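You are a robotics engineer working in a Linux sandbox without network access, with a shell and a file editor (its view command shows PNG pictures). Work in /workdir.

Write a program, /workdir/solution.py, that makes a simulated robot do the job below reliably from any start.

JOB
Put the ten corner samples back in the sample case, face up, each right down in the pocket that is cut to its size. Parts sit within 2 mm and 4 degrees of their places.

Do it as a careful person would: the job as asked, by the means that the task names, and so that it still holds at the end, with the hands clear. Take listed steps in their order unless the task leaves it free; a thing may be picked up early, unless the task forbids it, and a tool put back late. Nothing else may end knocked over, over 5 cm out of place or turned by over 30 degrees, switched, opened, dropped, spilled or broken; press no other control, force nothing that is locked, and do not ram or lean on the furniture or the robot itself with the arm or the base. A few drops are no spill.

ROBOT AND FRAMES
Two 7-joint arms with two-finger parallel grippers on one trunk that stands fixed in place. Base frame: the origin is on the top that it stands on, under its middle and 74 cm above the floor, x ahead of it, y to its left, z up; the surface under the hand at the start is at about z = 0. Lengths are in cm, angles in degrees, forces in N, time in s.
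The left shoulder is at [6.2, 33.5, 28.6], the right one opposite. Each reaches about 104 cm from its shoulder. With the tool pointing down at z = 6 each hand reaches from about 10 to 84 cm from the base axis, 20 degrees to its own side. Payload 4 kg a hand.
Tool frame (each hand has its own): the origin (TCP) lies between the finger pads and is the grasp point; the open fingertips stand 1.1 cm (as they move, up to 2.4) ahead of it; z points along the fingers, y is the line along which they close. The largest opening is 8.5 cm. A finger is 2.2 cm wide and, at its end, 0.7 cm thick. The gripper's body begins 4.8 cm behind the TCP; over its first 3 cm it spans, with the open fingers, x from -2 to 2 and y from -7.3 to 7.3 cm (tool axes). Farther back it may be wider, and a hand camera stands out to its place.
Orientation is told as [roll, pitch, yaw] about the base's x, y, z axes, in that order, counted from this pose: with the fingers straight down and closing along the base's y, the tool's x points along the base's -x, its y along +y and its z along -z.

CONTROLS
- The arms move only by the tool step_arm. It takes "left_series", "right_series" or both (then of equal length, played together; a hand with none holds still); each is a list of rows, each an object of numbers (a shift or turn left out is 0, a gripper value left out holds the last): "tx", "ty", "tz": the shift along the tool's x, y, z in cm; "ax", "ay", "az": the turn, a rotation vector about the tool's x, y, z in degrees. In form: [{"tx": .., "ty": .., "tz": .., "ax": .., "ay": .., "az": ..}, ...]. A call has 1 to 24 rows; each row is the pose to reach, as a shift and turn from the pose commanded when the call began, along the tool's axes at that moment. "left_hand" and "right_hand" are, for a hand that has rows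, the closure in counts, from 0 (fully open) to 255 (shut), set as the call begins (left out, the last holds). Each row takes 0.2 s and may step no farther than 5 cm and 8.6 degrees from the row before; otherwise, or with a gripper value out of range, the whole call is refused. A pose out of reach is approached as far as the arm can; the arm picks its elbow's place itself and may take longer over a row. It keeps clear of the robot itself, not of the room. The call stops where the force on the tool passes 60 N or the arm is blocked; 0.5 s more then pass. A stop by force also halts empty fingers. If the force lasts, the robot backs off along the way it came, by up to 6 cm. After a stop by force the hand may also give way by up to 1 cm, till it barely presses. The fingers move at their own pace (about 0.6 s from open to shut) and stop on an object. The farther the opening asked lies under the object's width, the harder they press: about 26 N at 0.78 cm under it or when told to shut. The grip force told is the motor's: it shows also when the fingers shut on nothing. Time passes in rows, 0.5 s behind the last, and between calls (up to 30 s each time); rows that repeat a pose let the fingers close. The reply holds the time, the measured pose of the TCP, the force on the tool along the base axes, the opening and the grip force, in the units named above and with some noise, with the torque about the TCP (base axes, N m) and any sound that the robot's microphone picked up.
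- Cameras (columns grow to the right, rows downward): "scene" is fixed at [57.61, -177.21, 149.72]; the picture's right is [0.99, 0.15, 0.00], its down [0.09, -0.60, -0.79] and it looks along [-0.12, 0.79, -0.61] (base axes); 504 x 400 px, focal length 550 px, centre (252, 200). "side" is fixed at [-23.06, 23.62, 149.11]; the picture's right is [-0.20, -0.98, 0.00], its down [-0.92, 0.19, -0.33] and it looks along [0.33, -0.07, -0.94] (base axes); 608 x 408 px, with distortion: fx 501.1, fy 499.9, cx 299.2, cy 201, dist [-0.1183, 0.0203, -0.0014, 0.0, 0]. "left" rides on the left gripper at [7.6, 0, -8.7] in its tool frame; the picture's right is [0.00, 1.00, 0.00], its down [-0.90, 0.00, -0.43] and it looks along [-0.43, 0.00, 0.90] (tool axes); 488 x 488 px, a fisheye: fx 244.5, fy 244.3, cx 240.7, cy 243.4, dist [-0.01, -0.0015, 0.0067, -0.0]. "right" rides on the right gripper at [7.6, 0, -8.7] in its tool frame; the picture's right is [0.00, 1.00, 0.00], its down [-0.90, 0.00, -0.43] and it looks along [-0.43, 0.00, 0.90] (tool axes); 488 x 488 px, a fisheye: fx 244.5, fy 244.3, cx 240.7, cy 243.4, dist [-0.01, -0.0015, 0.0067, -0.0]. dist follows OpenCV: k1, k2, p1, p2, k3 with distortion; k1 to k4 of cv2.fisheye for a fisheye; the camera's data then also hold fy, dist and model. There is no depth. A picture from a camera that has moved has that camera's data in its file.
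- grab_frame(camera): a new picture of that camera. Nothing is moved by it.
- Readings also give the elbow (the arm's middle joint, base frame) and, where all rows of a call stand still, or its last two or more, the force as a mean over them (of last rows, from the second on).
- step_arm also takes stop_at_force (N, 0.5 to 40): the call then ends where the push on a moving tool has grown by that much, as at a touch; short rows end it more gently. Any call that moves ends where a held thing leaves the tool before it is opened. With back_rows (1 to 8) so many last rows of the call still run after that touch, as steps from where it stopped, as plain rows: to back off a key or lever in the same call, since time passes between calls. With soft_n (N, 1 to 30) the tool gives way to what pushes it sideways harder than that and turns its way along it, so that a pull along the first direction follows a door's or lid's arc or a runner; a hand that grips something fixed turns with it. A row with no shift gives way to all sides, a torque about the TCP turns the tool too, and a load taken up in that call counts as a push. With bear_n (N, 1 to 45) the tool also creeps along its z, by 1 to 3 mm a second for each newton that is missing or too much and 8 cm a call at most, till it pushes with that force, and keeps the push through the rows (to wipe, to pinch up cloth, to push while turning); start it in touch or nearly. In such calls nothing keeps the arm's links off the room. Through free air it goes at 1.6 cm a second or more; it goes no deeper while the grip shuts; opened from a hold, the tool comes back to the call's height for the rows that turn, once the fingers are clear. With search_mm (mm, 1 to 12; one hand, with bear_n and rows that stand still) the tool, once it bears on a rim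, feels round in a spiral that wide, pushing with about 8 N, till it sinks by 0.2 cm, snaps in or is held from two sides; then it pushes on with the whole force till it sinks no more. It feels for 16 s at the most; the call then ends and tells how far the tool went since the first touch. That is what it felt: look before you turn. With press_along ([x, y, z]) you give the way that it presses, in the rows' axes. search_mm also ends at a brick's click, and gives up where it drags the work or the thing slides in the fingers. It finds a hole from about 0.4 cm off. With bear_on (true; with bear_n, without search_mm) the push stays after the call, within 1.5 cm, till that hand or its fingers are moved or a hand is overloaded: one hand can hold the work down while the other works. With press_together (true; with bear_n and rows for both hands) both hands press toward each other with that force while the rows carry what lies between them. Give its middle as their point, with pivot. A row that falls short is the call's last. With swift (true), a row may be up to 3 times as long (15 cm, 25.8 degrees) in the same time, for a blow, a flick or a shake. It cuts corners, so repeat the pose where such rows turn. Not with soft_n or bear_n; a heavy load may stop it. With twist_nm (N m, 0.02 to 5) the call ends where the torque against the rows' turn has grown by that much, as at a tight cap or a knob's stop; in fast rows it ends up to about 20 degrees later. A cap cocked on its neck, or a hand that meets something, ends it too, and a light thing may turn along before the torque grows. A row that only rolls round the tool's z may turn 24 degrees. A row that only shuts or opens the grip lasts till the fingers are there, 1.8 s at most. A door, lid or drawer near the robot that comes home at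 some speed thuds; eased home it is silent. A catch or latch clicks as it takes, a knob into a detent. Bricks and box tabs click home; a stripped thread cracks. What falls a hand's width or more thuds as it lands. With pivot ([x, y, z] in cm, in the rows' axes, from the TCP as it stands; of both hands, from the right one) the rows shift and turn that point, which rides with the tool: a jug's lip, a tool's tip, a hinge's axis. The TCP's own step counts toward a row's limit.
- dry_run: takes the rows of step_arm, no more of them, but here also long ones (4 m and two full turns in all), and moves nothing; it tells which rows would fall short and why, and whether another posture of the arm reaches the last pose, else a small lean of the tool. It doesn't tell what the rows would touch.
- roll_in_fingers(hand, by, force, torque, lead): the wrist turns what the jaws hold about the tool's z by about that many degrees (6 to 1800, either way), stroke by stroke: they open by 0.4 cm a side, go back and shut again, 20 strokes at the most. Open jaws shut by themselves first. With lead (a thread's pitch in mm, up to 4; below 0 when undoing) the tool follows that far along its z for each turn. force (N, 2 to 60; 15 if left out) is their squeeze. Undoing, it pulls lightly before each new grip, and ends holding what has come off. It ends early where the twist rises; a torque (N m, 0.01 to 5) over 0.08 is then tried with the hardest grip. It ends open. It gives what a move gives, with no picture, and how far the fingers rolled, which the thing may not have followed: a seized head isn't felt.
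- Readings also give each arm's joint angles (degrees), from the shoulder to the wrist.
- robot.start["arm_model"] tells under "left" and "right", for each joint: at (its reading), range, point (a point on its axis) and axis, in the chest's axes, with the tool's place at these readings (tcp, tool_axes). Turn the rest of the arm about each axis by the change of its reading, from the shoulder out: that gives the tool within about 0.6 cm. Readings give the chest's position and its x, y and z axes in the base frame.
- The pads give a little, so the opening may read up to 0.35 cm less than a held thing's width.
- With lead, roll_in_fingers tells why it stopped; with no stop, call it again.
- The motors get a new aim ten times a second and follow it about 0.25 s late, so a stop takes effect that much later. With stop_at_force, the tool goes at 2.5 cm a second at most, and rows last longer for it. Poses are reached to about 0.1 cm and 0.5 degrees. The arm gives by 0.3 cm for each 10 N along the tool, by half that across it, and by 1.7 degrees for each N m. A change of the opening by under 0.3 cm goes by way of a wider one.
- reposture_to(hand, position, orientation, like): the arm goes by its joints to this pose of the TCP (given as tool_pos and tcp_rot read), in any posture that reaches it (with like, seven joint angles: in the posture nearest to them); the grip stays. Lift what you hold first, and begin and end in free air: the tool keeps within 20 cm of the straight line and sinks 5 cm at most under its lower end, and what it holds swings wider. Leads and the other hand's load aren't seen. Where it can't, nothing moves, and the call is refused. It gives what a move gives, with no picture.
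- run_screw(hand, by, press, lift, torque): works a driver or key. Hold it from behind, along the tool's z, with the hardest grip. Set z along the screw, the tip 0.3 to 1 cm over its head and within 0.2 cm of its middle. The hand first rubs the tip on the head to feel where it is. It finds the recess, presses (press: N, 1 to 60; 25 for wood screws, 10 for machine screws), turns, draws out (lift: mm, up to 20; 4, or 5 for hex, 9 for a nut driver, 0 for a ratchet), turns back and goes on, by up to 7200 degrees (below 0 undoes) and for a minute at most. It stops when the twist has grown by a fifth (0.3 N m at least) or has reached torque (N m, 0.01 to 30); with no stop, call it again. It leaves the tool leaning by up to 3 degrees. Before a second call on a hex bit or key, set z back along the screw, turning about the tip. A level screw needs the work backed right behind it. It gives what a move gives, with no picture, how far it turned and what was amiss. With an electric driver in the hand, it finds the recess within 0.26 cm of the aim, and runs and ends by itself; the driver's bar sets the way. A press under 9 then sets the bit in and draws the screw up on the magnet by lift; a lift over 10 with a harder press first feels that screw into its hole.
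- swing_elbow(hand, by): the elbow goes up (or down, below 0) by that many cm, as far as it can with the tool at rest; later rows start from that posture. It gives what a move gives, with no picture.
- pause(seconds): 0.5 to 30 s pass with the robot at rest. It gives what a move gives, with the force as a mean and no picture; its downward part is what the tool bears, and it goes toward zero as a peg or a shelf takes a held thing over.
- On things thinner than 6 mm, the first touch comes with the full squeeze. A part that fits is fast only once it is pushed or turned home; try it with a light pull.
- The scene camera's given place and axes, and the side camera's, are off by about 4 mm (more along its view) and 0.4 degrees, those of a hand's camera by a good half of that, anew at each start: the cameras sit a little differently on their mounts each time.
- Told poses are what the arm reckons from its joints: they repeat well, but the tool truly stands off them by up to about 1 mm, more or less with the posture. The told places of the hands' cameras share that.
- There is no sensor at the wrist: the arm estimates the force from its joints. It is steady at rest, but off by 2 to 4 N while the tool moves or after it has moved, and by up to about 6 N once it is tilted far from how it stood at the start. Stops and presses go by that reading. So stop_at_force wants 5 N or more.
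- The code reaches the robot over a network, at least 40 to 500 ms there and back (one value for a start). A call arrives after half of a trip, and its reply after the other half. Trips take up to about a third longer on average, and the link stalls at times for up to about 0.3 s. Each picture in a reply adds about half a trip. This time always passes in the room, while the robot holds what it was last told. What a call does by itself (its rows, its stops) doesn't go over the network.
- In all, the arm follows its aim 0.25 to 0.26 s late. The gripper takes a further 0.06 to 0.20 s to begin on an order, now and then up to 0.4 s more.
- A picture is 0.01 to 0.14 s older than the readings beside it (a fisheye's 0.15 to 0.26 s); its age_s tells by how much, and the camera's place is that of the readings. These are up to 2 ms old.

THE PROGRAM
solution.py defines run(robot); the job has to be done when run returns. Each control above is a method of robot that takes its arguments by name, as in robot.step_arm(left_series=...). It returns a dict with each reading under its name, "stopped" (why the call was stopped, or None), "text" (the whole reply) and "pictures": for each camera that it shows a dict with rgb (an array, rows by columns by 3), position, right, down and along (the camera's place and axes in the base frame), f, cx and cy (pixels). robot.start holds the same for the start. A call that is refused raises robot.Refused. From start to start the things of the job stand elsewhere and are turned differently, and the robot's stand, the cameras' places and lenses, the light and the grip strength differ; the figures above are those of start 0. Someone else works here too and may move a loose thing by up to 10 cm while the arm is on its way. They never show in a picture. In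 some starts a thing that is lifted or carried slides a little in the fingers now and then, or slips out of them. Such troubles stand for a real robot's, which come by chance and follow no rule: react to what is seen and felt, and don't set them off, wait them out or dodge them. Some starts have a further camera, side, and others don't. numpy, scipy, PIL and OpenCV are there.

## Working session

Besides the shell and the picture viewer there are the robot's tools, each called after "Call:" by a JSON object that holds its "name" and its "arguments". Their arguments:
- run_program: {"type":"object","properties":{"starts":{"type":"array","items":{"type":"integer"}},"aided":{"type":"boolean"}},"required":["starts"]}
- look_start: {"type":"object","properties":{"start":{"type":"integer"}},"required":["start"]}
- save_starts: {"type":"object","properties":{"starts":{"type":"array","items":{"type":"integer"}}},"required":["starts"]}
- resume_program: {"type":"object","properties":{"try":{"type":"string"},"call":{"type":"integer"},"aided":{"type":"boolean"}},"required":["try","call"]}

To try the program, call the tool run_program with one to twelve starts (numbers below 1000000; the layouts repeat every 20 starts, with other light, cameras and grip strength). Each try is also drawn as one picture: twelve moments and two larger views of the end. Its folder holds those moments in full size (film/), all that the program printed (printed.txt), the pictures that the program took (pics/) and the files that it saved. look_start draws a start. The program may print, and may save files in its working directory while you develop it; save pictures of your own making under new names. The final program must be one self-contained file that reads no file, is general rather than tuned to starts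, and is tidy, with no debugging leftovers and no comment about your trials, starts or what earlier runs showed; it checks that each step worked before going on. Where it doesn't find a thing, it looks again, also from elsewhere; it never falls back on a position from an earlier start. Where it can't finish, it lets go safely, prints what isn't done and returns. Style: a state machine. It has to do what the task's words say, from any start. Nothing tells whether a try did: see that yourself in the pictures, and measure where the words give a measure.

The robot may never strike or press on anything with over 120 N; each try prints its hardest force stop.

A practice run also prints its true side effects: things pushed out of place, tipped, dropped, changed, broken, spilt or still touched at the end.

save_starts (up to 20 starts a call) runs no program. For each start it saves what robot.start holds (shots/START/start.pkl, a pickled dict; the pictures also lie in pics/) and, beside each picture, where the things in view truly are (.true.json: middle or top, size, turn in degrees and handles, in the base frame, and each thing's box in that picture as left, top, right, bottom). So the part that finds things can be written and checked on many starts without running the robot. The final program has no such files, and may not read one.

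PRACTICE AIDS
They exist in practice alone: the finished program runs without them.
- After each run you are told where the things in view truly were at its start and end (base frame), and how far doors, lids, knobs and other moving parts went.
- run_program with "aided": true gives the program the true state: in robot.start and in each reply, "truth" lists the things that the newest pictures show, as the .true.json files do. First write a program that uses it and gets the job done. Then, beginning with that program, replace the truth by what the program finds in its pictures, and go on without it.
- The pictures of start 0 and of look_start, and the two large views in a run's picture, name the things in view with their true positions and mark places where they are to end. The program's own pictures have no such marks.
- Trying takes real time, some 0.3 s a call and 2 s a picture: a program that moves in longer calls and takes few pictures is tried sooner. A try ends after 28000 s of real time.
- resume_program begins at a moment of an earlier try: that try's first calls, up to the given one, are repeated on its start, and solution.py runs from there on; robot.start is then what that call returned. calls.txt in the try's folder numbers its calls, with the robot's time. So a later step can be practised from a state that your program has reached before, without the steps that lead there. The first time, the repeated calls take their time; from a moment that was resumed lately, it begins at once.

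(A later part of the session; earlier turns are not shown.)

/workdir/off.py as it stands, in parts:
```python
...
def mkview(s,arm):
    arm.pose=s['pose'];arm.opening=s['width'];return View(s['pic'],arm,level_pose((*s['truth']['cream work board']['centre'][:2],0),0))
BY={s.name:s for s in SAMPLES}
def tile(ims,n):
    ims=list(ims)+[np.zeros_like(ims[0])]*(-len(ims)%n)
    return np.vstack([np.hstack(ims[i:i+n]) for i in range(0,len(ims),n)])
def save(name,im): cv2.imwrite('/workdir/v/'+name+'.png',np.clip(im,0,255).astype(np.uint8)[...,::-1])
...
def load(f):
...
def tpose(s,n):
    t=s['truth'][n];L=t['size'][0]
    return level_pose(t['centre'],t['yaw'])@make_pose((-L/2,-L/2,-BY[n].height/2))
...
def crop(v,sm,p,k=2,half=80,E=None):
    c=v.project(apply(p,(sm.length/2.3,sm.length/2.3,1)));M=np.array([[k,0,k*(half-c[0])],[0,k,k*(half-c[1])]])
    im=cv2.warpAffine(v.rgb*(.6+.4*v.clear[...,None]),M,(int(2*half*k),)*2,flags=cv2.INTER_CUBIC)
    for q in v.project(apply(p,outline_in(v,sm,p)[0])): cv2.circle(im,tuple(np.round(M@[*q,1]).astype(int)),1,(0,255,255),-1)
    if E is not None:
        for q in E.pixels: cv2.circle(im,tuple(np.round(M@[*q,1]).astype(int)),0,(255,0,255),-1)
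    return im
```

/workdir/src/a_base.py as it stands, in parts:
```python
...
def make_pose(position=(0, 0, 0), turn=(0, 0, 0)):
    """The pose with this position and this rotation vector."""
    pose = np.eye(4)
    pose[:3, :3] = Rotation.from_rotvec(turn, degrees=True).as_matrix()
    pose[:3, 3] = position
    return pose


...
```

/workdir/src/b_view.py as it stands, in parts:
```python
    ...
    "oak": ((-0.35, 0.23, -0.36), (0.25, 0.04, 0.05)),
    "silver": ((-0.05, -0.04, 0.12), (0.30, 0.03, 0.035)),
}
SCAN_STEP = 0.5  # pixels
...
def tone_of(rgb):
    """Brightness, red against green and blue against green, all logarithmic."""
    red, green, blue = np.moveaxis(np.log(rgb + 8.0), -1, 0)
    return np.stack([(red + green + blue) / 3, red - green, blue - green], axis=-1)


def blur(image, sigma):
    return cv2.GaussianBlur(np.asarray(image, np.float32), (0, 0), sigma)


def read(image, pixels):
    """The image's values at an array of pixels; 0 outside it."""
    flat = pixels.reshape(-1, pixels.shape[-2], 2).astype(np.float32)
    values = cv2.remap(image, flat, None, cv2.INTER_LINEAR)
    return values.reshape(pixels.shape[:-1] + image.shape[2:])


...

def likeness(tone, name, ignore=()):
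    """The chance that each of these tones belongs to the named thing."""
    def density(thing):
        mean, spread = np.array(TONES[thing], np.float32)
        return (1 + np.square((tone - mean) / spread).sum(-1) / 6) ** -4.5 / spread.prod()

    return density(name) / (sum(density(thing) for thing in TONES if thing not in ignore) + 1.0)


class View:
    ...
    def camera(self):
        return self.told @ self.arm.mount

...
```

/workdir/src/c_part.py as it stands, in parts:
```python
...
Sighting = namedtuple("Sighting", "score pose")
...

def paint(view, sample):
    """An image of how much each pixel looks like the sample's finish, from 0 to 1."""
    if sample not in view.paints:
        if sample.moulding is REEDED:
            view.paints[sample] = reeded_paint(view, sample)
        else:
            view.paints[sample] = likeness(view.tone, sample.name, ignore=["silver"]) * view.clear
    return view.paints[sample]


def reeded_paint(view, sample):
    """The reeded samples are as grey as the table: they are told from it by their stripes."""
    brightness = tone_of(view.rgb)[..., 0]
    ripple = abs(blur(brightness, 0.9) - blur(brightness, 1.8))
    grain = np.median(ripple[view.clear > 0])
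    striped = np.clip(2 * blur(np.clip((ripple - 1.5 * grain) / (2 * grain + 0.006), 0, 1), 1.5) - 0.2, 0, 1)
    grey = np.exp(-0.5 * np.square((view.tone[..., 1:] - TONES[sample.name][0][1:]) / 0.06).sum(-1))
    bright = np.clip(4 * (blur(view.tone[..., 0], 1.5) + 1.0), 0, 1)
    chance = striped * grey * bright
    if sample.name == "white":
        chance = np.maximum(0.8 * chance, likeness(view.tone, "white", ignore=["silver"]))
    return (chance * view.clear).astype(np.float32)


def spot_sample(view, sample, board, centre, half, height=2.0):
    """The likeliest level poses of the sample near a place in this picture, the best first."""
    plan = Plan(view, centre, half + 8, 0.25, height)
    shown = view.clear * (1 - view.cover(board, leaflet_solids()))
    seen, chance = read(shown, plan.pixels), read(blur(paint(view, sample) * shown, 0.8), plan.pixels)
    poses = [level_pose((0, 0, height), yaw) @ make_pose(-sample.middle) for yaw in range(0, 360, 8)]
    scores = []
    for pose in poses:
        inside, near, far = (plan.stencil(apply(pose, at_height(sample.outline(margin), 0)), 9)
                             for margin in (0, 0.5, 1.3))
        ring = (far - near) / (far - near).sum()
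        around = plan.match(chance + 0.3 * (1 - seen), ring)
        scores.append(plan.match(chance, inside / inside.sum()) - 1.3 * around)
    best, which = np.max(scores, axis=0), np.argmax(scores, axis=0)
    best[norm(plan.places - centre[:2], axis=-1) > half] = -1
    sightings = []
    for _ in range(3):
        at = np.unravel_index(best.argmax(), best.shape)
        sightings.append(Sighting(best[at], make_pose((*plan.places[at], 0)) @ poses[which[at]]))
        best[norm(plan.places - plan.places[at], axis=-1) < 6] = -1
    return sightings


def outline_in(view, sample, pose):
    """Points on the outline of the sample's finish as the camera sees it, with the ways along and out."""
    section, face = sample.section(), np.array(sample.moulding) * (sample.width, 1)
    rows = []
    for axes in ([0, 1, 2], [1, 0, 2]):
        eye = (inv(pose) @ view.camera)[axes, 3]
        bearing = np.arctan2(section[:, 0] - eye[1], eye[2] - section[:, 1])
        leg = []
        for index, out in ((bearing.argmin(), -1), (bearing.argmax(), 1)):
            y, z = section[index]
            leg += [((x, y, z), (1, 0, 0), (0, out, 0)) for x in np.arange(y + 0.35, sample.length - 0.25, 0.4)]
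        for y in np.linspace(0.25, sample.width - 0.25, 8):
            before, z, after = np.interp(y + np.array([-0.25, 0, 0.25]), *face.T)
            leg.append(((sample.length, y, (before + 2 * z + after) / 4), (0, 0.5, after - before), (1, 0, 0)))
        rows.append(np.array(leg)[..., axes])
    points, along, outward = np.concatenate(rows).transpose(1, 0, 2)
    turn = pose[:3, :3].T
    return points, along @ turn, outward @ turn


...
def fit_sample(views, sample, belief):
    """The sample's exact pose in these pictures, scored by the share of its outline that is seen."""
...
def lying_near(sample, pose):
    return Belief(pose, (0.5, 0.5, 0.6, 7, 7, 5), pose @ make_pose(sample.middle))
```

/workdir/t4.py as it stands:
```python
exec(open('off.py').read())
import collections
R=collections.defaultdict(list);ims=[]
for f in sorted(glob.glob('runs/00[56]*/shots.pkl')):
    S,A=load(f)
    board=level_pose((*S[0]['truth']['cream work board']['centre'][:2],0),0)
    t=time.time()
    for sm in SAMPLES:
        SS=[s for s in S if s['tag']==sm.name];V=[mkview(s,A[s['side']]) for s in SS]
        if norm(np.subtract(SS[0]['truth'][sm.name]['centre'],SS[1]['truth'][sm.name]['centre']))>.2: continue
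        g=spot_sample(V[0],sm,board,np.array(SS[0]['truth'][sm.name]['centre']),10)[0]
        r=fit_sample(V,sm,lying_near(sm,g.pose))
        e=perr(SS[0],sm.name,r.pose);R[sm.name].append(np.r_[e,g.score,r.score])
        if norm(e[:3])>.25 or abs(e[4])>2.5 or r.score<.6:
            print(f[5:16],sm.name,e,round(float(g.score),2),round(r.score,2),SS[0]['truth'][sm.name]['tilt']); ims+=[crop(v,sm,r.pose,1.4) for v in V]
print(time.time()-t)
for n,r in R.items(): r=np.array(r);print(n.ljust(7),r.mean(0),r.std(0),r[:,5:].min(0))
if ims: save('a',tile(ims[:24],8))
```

View /workdir/v/a.png

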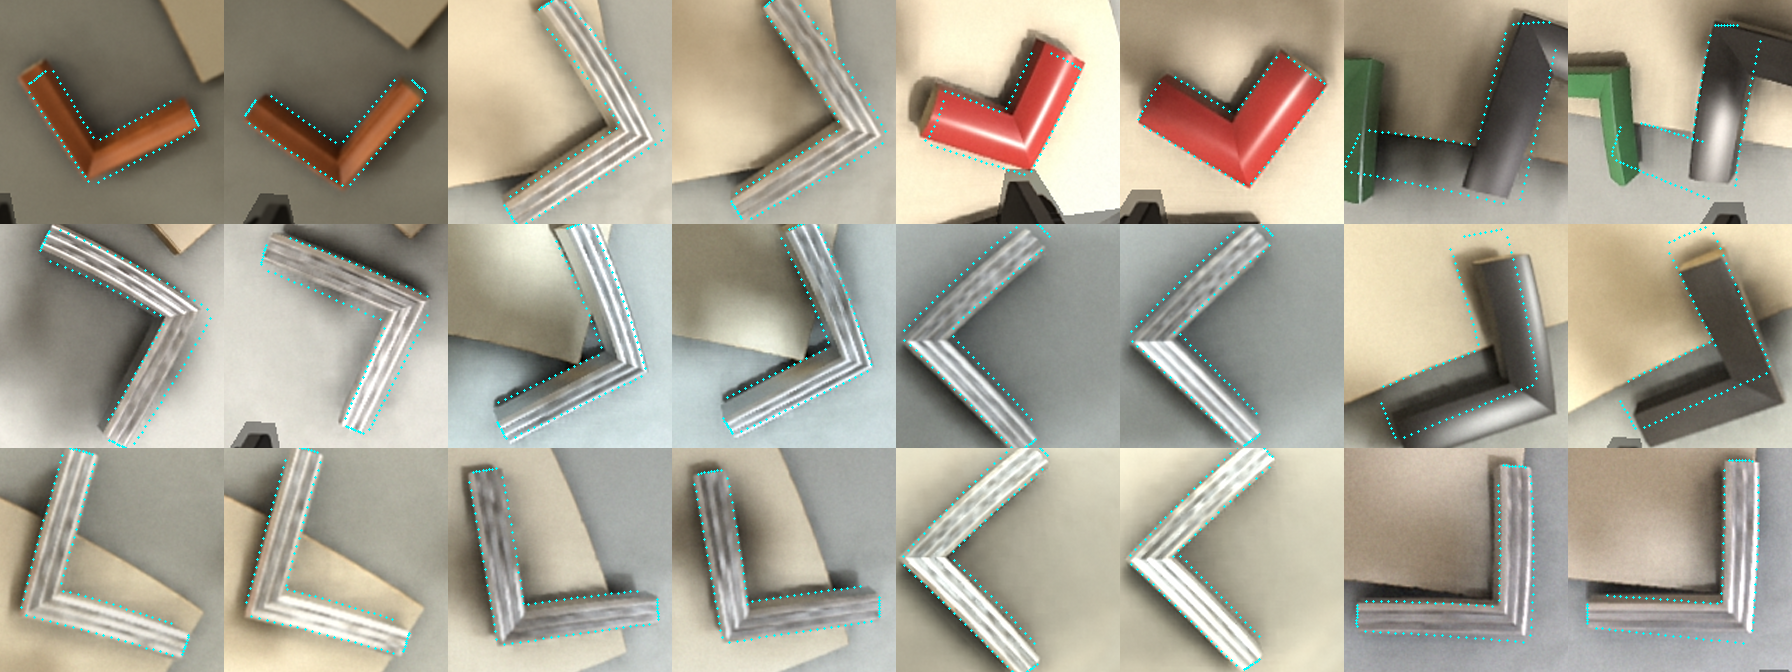

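```bash
cd /workdir && cat > t5.py <<'EOF'
exec(open('off.py').read())
ims=[]
for f,n in (('005_start1','silver'),('006_start20','silver'),('006_start28','silver'),('006_start53','silver'),('006_start6','silver'),('006_start33','silver'),('006_start20','black'),('006_start39','black')):
    S,A=load(f'runs/{f}/shots.pkl')
    for s in S:
        if s['tag']==n:
            v=mkview(s,A[s['side']]);p=paint(v,BY[n]);v.rgb=np.dstack([p*255]*3);ims.append(crop(v,BY[n],tpose(s,n),1.4))
save('b',tile(ims,8))
EOF
python3 t5.py
```

```text
(no output)
```

View /workdir/v/b.png

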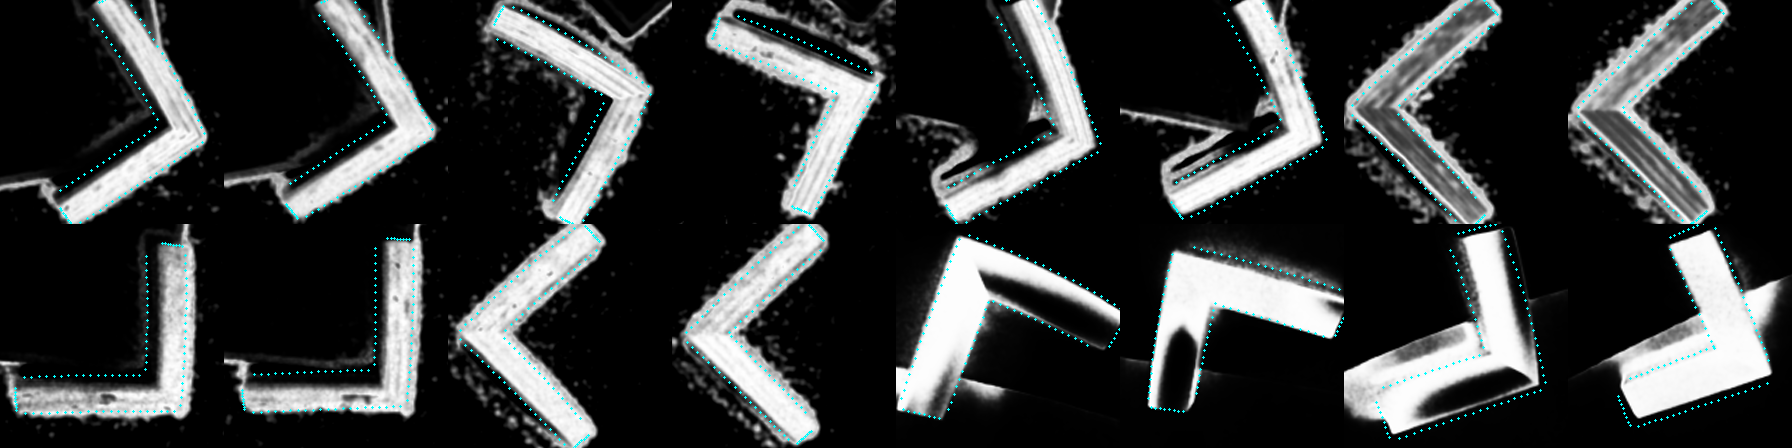

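```bash
cd /workdir && python3 - <<'EOF'
s=open('/workdir/src/c_part.py').read()
a=s.index("def paint(view");b=s.index("def spot_sample")
s=s[:a]+'''def paint(view, sample):
    """An image of how much each pixel looks like the sample's finish, from 0 to 1."""
    if sample not in view.paints:
        if sample.name == "silver":
            chance = grey_stripes(view)
        elif sample.name == "white":
            chance = np.maximum(0.8 * grey_stripes(view), likeness(view.tone, "white"))
        elif sample.name == "black":
            chance = likeness(without_gleams(view), "black")
        else:
            chance = likeness(view.tone, sample.name)
        view.paints[sample] = (chance * view.clear).astype(np.float32)
    return view.paints[sample]


def disc(radius):
    return cv2.getStructuringElement(cv2.MORPH_ELLIPSE, (2 * int(radius) + 1,) * 2)


def without_gleams(view):
    """The picture's tones with narrow highlights taken out."""
    tone = view.tone.copy()
    tone[..., 0] = cv2.morphologyEx(tone[..., 0], cv2.MORPH_OPEN, disc(view.picture["f"] / view.camera[2, 3]))
    return tone


def grey_stripes(view):
    """The reeded samples are as grey as the table, and are told from it by their stripes."""
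    brightness = tone_of(view.rgb)[..., 0]
    ripple = abs(blur(brightness, 0.9) - blur(brightness, 1.8))
    grain = np.median(ripple[view.clear > 0])
    striped = np.clip(2 * blur(np.clip((ripple - 2 * grain) / (2 * grain + 0.008), 0, 1), 1.5) - 0.2, 0, 1)
    striped = cv2.erode(cv2.dilate(striped, disc(1)), disc(3))
    grey = 1 / (1 + np.square((view.tone[..., 1:] - (-0.04, 0.11)) / 0.11).sum(-1) ** 2)
    return striped * grey * np.clip(4 * (blur(view.tone[..., 0], 1.5) + 1.0), 0, 1)


'''+s[b:]
s=s.replace('''def spot_sample(view, sample, board, centre, half, height=2.0):''','''def spot_sample(view, sample, board, centre, half, apart, height=2.0):''')
a=s.index("    best, which = np.max");b=s.index("def outline_in")
s=s[:a]+'''    scores = np.array(scores)
    scores[:, norm(plan.places - centre[:2], axis=-1) > half] = -1
    sightings = []
    for _ in range(4):
        turn, row, column = np.unravel_index(scores.argmax(), scores.shape)
        place = plan.places[row, column]
        sightings.append(Sighting(scores[turn, row, column], make_pose((*place, 0)) @ poses[turn]))
        scores[:, norm(plan.places - place, axis=-1) < apart] = -1
    return sightings


'''+s[b:]
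s=s.replace('''    rows = []
    for axes in''','''    if sample.name == "silver":  # its sides mirror what is beside them
        section = face
    rows = []
    for axes in''')
s+='''def measure_sample(views, sample, board, near):
    """The best fit of the sample in these pictures, within a hand's span of a place."""
    rough = [sighting for view in views for sighting in spot_sample(view, sample, board, near, 14, 1.0)]
    least = max(sighting.score for sighting in rough) - 0.25
    return max((fit_sample(views, sample, lying_near(sample, pose)) for score, pose in rough if score > least),
               key=lambda sighting: sighting.score)


'''
open('/workdir/src/c_part.py','w').write(s)
s=open('/workdir/src/b_view.py').read()
s=s.replace('''    "silver": ((-0.05, -0.04, 0.12), (0.30, 0.03, 0.035)),\n''','').replace("name, ignore=()","name").replace(" if thing not in ignore","")
open('/workdir/src/b_view.py','w').write(s)
EOF
sed -i 's/^        g=spot_sample.*/        g=r=measure_sample(V,sm,board,np.array(SS[0]["truth"][sm.name]["centre"]))/; /^        r=fit_sample/d; s/for sm in SAMPLES:/for sm in [BY[n] for n in sys.argv[1:]] or SAMPLES:/; s/r.pose,1.4)/r.pose,1.2,95)/' t4.py; python3 t4.py black silver white
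```

```text
005_start1/ silver [ 0.22 -0.13 -0.53 -0.4   2.23] 0.92 0.92 0
005_start16 silver [-0.08 -0.01 -0.34  0.07 -2.28] 0.84 0.84 7
006_start20 silver [ 0.1   0.19 -0.26 -0.63  2.68] 0.7 0.7 0
006_start24 silver [ 0.17  0.05 -0.03 -0.27 -2.54] 0.84 0.84 11
006_start28 silver [ 0.09 -0.05 -0.58 -1.92 -2.12] 0.86 0.86 14
006_start33 silver [-0.09  0.09 -0.02  0.07  6.54] 0.82 0.82 0
006_start39 silver [-0.17  0.09 -0.06  0.36  4.43] 0.92 0.92 0
2.4318594932556152
black   [-0.04 -0.   -0.05  0.18  0.27  0.75  0.75] [0.1  0.06 0.05 0.26 0.6  0.08 0.08] [0.63 0.63]
silver  [ 0.01  0.02 -0.2  -0.18  0.95  0.83  0.83] [0.13 0.09 0.2  0.7  2.86 0.07 0.07] [0.7 0.7]
white   [-0.    0.02 -0.05 -0.19  0.84  0.91  0.91] [0.06 0.05 0.05 0.32 0.59 0.04 0.04] [0.86 0.86]
```

View /workdir/v/a.png

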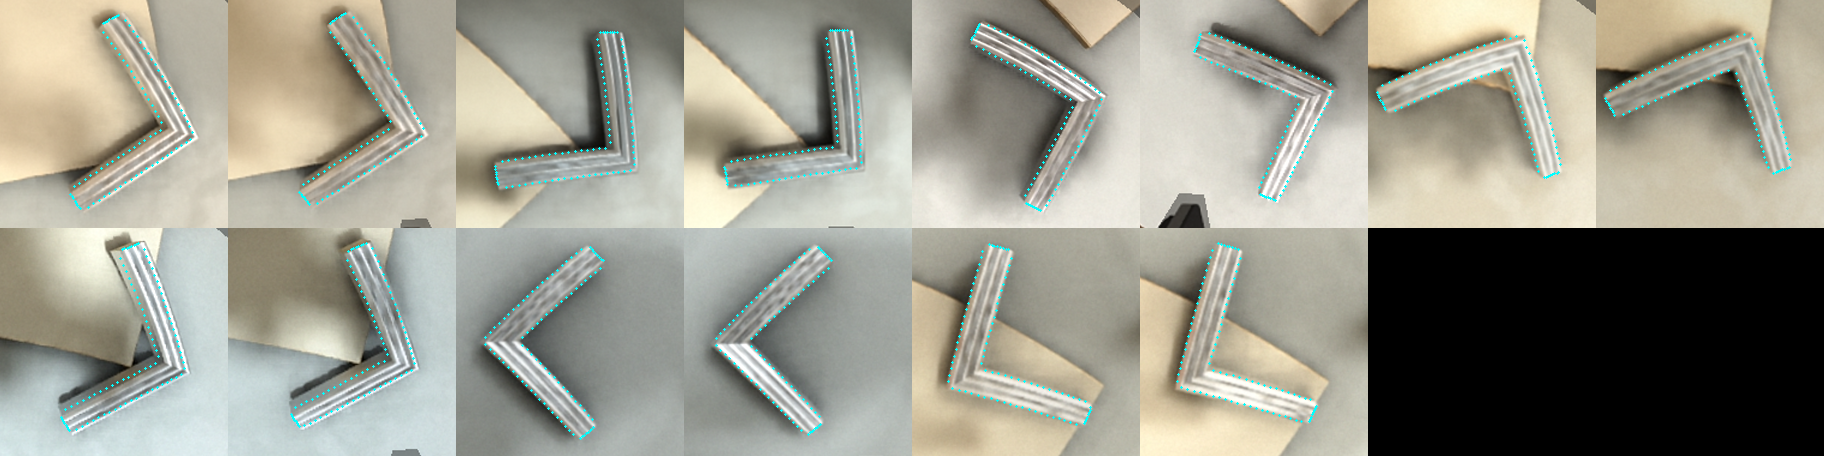

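```bash
cd /workdir && ls && wc -l src/*.py && cat src/a_base.py src/b_view.py
```

```text
cam.py
col.py
collect.py
devlib.py
ends.py
fitcase.py
off.py
pics
runs
shots
solution.py
src
start0
t1.py
t2.py
t3.py
t4.py
t5.py
v
   71 src/a_base.py
  344 src/b_view.py
  161 src/c_part.py
  156 src/d_arm.py
  732 total
"""Put the ten corner samples face up into their pockets in the sample case.

The hand cameras do all the seeing. Each is first calibrated on the case. Then, sample by
sample: find it, fit its pose from two sides, grip one leg, measure how it sits in the
fingers and where its pocket is, lower it in under force control, let go and look again.

Lengths are in cm, angles in degrees, and poses are 4 x 4 matrices in the base frame.
"""
import itertools
from collections import namedtuple
from enum import Enum, auto

import cv2
import numpy as np
from numpy.linalg import inv, norm
from scipy.ndimage import gaussian_filter1d
from scipy.optimize import least_squares
from scipy.spatial.transform import Rotation

# ---------------------------------------------------------------------------- poses


def make_pose(position=(0, 0, 0), turn=(0, 0, 0)):
    """The pose with this position and this rotation vector."""
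    pose = np.eye(4)
    pose[:3, :3] = Rotation.from_rotvec(turn, degrees=True).as_matrix()
    pose[:3, 3] = position
    return pose


def level_pose(position, yaw):
    return make_pose(position, (0, 0, yaw))


def turn_of(pose):
    return Rotation.from_matrix(pose[:3, :3]).as_rotvec(degrees=True)


def yaw_of(pose):
    return np.degrees(np.arctan2(pose[1, 0] - pose[0, 1], pose[0, 0] + pose[1, 1]))


def tilt_of(pose):
    return np.degrees(np.arccos(np.clip(pose[2, 2], -1, 1)))


def apply(pose, points):
    return np.asarray(points, float) @ pose[:3, :3].T + pose[:3, 3]


def raised(pose, height):
    return make_pose((0, 0, height)) @ pose


def wrap(angle):
    return (angle + 180) % 360 - 180


def unit(vectors):
    return vectors / (norm(vectors, axis=-1, keepdims=True) + 1e-12)


def lattice(xs, ys, zs):
    return np.array(list(itertools.product(xs, ys, zs)), float)


def at_height(points, z):
    points = np.asarray(points, float)
    return np.concatenate([points, np.full(points.shape[:-1] + (1,), z)], axis=-1)


# ---------------------------------------------------------------------------- the things

BOARD_TOP = 0.9
BOARD_HALF = (16.5, 44.0)
CASE_HALF = (14.2, 17.2)
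LINING_HALF = (13.4, 16.4)
POCKET_FLOOR = 1.9
POCKET_RIM = 2.4
CASE_TOP = 2.6
POCKET_PLAY = 0.06  # on each side
POCKET_WALL = 1.5   # from one sample to the next

# Mouldings, as (part of the width from the outer side, height).
CUSHION = ((0, 1.4), (.12, 1.66), (.3, 1.9), (.5, 2.0), (.7, 1.9), (.88, 1.66), (1, 1.4))
REEDED = ((0, 1.55), (.07, 1.72), (.17, 1.8), (.33, 1.6), (.5, 1.8), (.67, 1.6), (.83, 1.8),
          (.93, 1.72), (1, 1.55))
FLAT = ((0, 1.6), (.06, 1.7), (.94, 1.7), (1, 1.6))
BEVEL = ((0, 2.0), (.07, 2.1), (.2, 2.08), (.55, 1.72), (1, 1.4))
OGEE = ((0, 1.82), (.1, 2.03), (.22, 2.08), (.5, 1.75), (.78, 1.55), (.9, 1.62), (1, 1.45))


def corner_outline(length, width, margin=0.0):
    low, high, inner = -margin, length + margin, width + margin
    return np.array([(low, low), (high, low), (high, inner), (inner, inner), (inner, high), (low, high)])


def box_outline(half):
    return np.array([(-1, -1), (1, -1), (1, 1), (-1, 1)]) * half


class Sample(namedtuple("Sample", "name length width moulding")):
    """A corner sample. Its frame is under its outer corner, with the legs along x and y."""

    @property
    def height(self):
        return max(z for _, z in self.moulding)

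    @property
    def middle(self):
        return np.array([self.length / 3, self.length / 3, self.height / 2])

    def outline(self, margin=0.0):
        return corner_outline(self.length, self.width, margin)

    def section(self):
        """A leg's cross section, from the outer foot over the face to the inner foot."""
        return np.array([(0, 0), *self.moulding, (1, 0)]) * (self.width, 1)

    def legs(self):
        """The corner points of each leg."""
        leg = np.array([(x, y, z) for y, z in self.section() for x in (y, self.length)])
        return leg, leg[:, [1, 0, 2]]


SHORT_ROW = (Sample("red", 7.2, 2.8, CUSHION), Sample("white", 7.2, 2.45, REEDED),
             Sample("blue", 7.2, 2.1, FLAT), Sample("green", 7.2, 1.75, BEVEL),
             Sample("cherry", 7.2, 1.4, OGEE))
LONG_ROW = (Sample("gilt", 8.8, 3.0, OGEE), Sample("walnut", 8.8, 2.65, CUSHION),
            Sample("black", 8.8, 2.3, BEVEL), Sample("oak", 8.8, 1.95, FLAT),
            Sample("silver", 8.8, 1.6, REEDED))
SAMPLES = [sample for pair in zip(SHORT_ROW, LONG_ROW) for sample in pair]  # the leaflet's order


def row_seats(row, x):
    seats, y = {}, 15.22
    for sample in row:
        seats[sample] = level_pose((x, y, POCKET_FLOOR), -135)
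        y -= (sample.width + POCKET_WALL) * np.sqrt(2)
    return seats


# Each sample's place in the case's frame, which is on the table under the case's middle.
SEATS = {**row_seats(SHORT_ROW, -6.79), **row_seats(LONG_ROW, 5.61)}

# ---------------------------------------------------------------------------- pictures

# What things look like beside the work board: the mean and the spread of their tones.
TONES = {
    "board": ((0.00, 0.00, 0.00), (0.25, 0.025, 0.035)),
    "table": ((-0.10, -0.07, 0.09), (0.22, 0.03, 0.035)),
    "lining": ((-0.85, 0.38, 0.14), (0.25, 0.05, 0.05)),
    "pocket": ((-0.10, 0.02, -0.08), (0.30, 0.03, 0.04)),
    "raw wood": ((-0.10, 0.10, -0.19), (0.35, 0.05, 0.06)),
    "red": ((-0.50, 0.74, 0.06), (0.25, 0.16, 0.05)),
    "white": ((0.20, -0.04, 0.09), (0.15, 0.025, 0.03)),
    "blue": ((-0.60, -0.33, 0.51), (0.30, 0.10, 0.13)),
    "green": ((-0.50, -0.45, -0.21), (0.30, 0.10, 0.10)),
    "cherry": ((-0.55, 0.52, -0.36), (0.30, 0.10, 0.10)),
    "gilt": ((-0.30, 0.19, -0.72), (0.35, 0.07, 0.14)),
    "walnut": ((-0.65, 0.23, -0.08), (0.25, 0.07, 0.07)),
    "black": ((-0.95, -0.03, 0.10), (0.28, 0.04, 0.05)),
    "oak": ((-0.35, 0.23, -0.36), (0.25, 0.04, 0.05)),
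}
SCAN_STEP = 0.5  # pixels

# Edges that a picture shows: points of a model, where they were seen, and the way across.
Edges = namedtuple("Edges", "view points pixels normals")


def tone_of(rgb):
    """Brightness, red against green and blue against green, all logarithmic."""
    red, green, blue = np.moveaxis(np.log(rgb + 8.0), -1, 0)
    return np.stack([(red + green + blue) / 3, red - green, blue - green], axis=-1)


def blur(image, sigma):
    return cv2.GaussianBlur(np.asarray(image, np.float32), (0, 0), sigma)


def read(image, pixels):
    """The image's values at an array of pixels; 0 outside it."""
    flat = pixels.reshape(-1, pixels.shape[-2], 2).astype(np.float32)
    values = cv2.remap(image, flat, None, cv2.INTER_LINEAR)
    return values.reshape(pixels.shape[:-1] + image.shape[2:])


def fill(image, polygon, value):
    cv2.fillPoly(image, [np.round(polygon * 16).astype(np.int32)], float(value), shift=4)


def likeness(tone, name):
    """The chance that each of these tones belongs to the named thing."""
    def density(thing):
        mean, spread = np.array(TONES[thing], np.float32)
        return (1 + np.square((tone - mean) / spread).sum(-1) / 6) ** -4.5 / spread.prod()

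    return density(name) / (sum(density(thing) for thing in TONES) + 1.0)


class View:
    """A picture from a hand's fisheye camera."""

    def __init__(self, picture, arm, board=None):
        self.picture = picture
        self.arm = arm
        axes = Rotation.from_matrix(np.c_[picture["right"], picture["down"], picture["along"]])
        self.told = make_pose(picture["position"], axes.as_rotvec(degrees=True))
        self.rgb = np.asarray(picture["rgb"], np.float32)
        self.clear = self.past_the_gripper(arm.pose, arm.opening)
        self.tone = tone_of(blur(self.rgb, 0.8))
        self.paints = {}
        self.cast = self.board_tone(board)
        self.tone -= self.cast

    @property
    def camera(self):
        return self.told @ self.arm.mount

    def project(self, points, camera=None):
        picture = self.picture
        local = apply(inv(self.camera if camera is None else camera), points)
        radius = norm(local[..., :2], axis=-1) + 1e-9
        angle = np.arctan2(radius, local[..., 2])
        bent = angle * np.polyval([*picture["dist"][::-1], 1], angle ** 2)
        return (local[..., :2] * (bent / radius)[..., None] * (picture["f"], picture["fy"])
                + (picture["cx"], picture["cy"]))

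    def cover(self, pose, solids):
        """An image that is 1 where these convex solids, put at this pose, appear."""
        image = np.zeros(self.rgb.shape[:2], np.float32)
        for solid in solids:
            pixels = self.project(apply(pose, solid)).astype(np.float32)
            fill(image, cv2.convexHull(pixels)[:, 0], 1)
        return image

    def past_the_gripper(self, tool, opening):
        """An image that is 1 where neither the gripper nor the lens's rim is in the way."""
        half, tip = opening / 2, fingertip(opening)
        solids = [lattice((-2, 3.8), np.linspace(-7, 7, 9), (-6.2, -9))]
        for side in (-1, 1):
            solids.append(lattice((-1.1, 1.2), side * (half + np.array([-0.1, 1.0])), (tip + 0.1, tip - 4)))
            solids.append(lattice((-1.5, 2), side * (half + np.array([0.1, 2.5, 7])), (tip - 3.6, -8)))
        rows, columns = np.indices(self.rgb.shape[:2])
        inside = np.hypot(rows - self.picture["cy"], columns - self.picture["cx"]) < self.picture["f"]
        return inside * (1 - self.cover(tool, solids))

    def board_tone(self, board):
        """The work board's tone in this picture, judged by the board and the table around it."""
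        if board is None:
            return np.r_[np.percentile(self.tone[self.clear > 0, 0], 70), 0.07, -0.17]
        steps = np.arange(-20, 20.0)
        places = lattice(steps, steps, [0]) + self.camera[:3, 3] * (1, 1, 0)
        pixels = self.project(places)
        local = apply(inv(board), places)[:, :2]
        on_board = (abs(local) < BOARD_HALF).all(1)
        tones = read(self.tone, pixels) - np.outer(~on_board, TONES["table"][0])
        plain = (read(self.clear, pixels) > 0.99) & (abs(local) > np.add(CASE_HALF, 2)).any(1)
        if plain.sum() < 30:
            return self.board_tone(None)
        return np.r_[np.percentile(tones[plain, 0], 60), np.median(tones[plain, 1:], axis=0)]

    def scan(self, points, along, outward, reach):
        """Lines of pixels across edges, running outward: their middles, ways and pixels."""
        middles = self.project(points)
        tangents = unit(self.project(points + 0.01 * along) - middles)
        normals = tangents[:, ::-1] * (1, -1)
        normals *= np.sign(((self.project(points + 0.01 * outward) - middles) * normals).sum(1))[:, None]
        offsets = np.arange(-reach, reach + 0.01, SCAN_STEP)
        lines = (middles[:, None, None] + offsets[:, None, None] * normals[:, None, None]
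                 + np.arange(-2, 3)[:, None] * tangents[:, None, None])
        return middles, normals, lines


class Plan:
    """A picture redrawn as from straight above, for what lies at one height near a place."""

    def __init__(self, view, centre, half, cell, height):
        self.cell = cell
        steps = np.arange(-half, half + cell / 2, cell)
        self.places = np.stack(np.meshgrid(steps, steps), axis=-1) + centre[:2]
        pixels = view.project(at_height(self.places, height))
        self.seen = read(view.clear, pixels) > 0.99
        self.tone = read(view.tone, pixels)
        self.pixels = pixels

    def stencil(self, outline, radius):
        """A small image, reaching this far from its middle, that is 1 inside the outline."""
        middle = int(radius / self.cell)
        image = np.zeros((3 * (2 * middle + 1),) * 2, np.float32)
        fill(image, 3 * (outline[:, :2] / self.cell + middle) + 1, 1)
        return cv2.resize(image, None, fx=1 / 3, fy=1 / 3, interpolation=cv2.INTER_AREA)

    @staticmethod
    def match(image, stencil):
        return cv2.filter2D(np.asarray(image, np.float32), -1, stencil, borderType=cv2.BORDER_CONSTANT)


def peaks(curves, reach):
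    """Each curve's highest value within reach of its middle, and its offset in pixels."""
    middle, span = curves.shape[1] // 2, int(reach / SCAN_STEP)
    best = middle - span + curves[:, middle - span:middle + span + 1].argmax(1)
    before, top, after = (curves[np.arange(len(curves)), best + k] for k in (-1, 0, 1))
    is_peak = (top > before) & (top > after)
    between = 0.5 * (before - after) / np.minimum(before - 2 * top + after, -1e-9)
    return top * is_peak, (best - middle + between * is_peak) * SCAN_STEP


def misfit(edges, pose, mount=None):
    """How many pixels each edge is off if its model is at this pose."""
    return np.concatenate([
        ((view.project(apply(pose, points), None if mount is None else view.told @ mount) - pixels)
         * normals).sum(1) for view, points, pixels, normals in edges])


def soften(errors, scale):
    """Errors in units of scale, with the large ones weighing little."""
    return np.sign(errors) * np.sqrt(np.log1p(np.square(errors / scale)))


class Belief:
    """An expected pose, and how far the true one may be off along and about a frame's axes."""

    def __init__(self, pose, spread, frame):
        self.pose, self.spread, self.frame = pose, np.array(spread, float), frame

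    def at(self, change):
        step = change * self.spread
        return self.frame @ make_pose(step[:3], step[3:]) @ inv(self.frame) @ self.pose

    def fit(self, edges, change, scale):
        """The change, in units of the spread, that best explains these edges."""
        def errors(trial):
            return np.r_[soften(misfit(edges, self.at(trial)), scale), trial]

        return least_squares(errors, change, max_nfev=15).x


# ---------------------------------------------------------------------------- seeing the case


def spot_case(view):
    """The case's rough pose in this picture, and how well it matches (up to 1)."""
    plan = Plan(view, view.camera[:3, 3], 60, 0.4, POCKET_RIM)
    lining = (2 * likeness(plan.tone, "lining") - 1) * plan.seen

    def best_at(yaw):
        turn = level_pose((0, 0, 0), yaw)

        def stencil(outline, pose=np.eye(4)):
            return plan.stencil(apply(turn @ pose, at_height(outline, 0)), 25)

        pockets = sum(stencil(sample.outline(), seat) for sample, seat in SEATS.items())
        cloth = stencil(box_outline(LINING_HALF)) - pockets
        rest = stencil(box_outline(np.add(CASE_HALF, 1.5))) - cloth
        scores = plan.match(lining, (cloth / cloth.sum() - rest / rest.sum()) / 2)
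        return scores.max(), yaw, plan.places.reshape(-1, 2)[scores.argmax()]

    _, yaw, _ = max(best_at(yaw) for yaw in range(-180, 180, 6))
    score, yaw, place = max(best_at(yaw + more) for more in range(-3, 4))
    return level_pose((*place, 0), yaw), score


def outline_points(outline, spacing):
    """Points along an anticlockwise outline, off its corners, with the ways along and out."""
    points, ways = [], []
    for start, end in zip(outline, np.roll(outline, -1, axis=0)):
        length, way = norm(end - start), unit(end - start)
        for distance in np.linspace(0.4, length - 0.4, max(3, int(length / spacing))):
            points.append(start + distance * way)
            ways.append(way)
    along = at_height(ways, 0)
    return at_height(points, 0), along, np.cross(along, (0, 0, 1))


def pocket_edges(view, case, empty, reach, hidden=0):
    """The borders between the lining and the pale floors of the empty pockets."""
    outlines = [apply(SEATS[sample], at_height(sample.outline(POCKET_PLAY), 0))[:, :2] for sample in empty]
    points, along, outward = map(np.concatenate, zip(*(outline_points(o, 0.6) for o in outlines)))
    wall_shows = ((points - (inv(case) @ view.camera)[:3, 3]) * outward).sum(1) > 0
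    points[:, 2] = np.where(wall_shows, POCKET_FLOOR, POCKET_RIM)
    turn = case[:3, :3].T
    middles, normals, lines = view.scan(apply(case, points), along @ turn, outward @ turn, reach + 3)
    rgb = read(view.rgb, lines).mean(2) * np.exp([-view.cast[1], 0, -view.cast[2]])
    pale = rgb @ (-0.35, 1, -0.45)  # about 0 on the lining, lit or shaded
    drop, offsets = peaks(-gaussian_filter1d(pale, 1.5, axis=1, order=1), reach)
    found = (drop > 0.008 * rgb.mean((1, 2))) & (read(view.clear * (1 - hidden), lines).min((1, 2)) > 0.99)
    pixels = middles + offsets[:, None] * normals
    return Edges(view, points[found], pixels[found], normals[found])


def fit_case(view, rough, empty, hidden=0):
    """The case's exact pose in this picture, and the number of edge points that agree."""
    belief = Belief(rough, (0.5, 0.5, 0.05, 0.08, 0.08, 1.5), raised(rough, POCKET_RIM))
    change = np.zeros(6)
    for reach, scale in ((7, 2.0), (3.5, 1.0), (2, 0.4)):
        edges = [pocket_edges(view, belief.at(change), empty, reach, hidden)]
        change = belief.fit(edges, change, scale)
    return belief.at(change), int((abs(misfit(edges, belief.at(change))) < 1).sum())


def fit_mount(views, cases):
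    """How the camera truly sits, from its pictures of the empty case, and the case's pose."""
    edges = [pocket_edges(view, case, SAMPLES, 2) for view, case in zip(views, cases)]

    def unpack(x):
        return level_pose((x[6], x[7], 0), x[8]), make_pose(x[:3], x[3:6])

    def errors(x):
        return np.r_[0.2 * soften(misfit(edges, *unpack(x)), 1.0), x[:6] / 0.25]

    guess = np.r_[np.zeros(6), cases[0][:2, 3], yaw_of(cases[0])]
    return unpack(least_squares(errors, guess).x)
```

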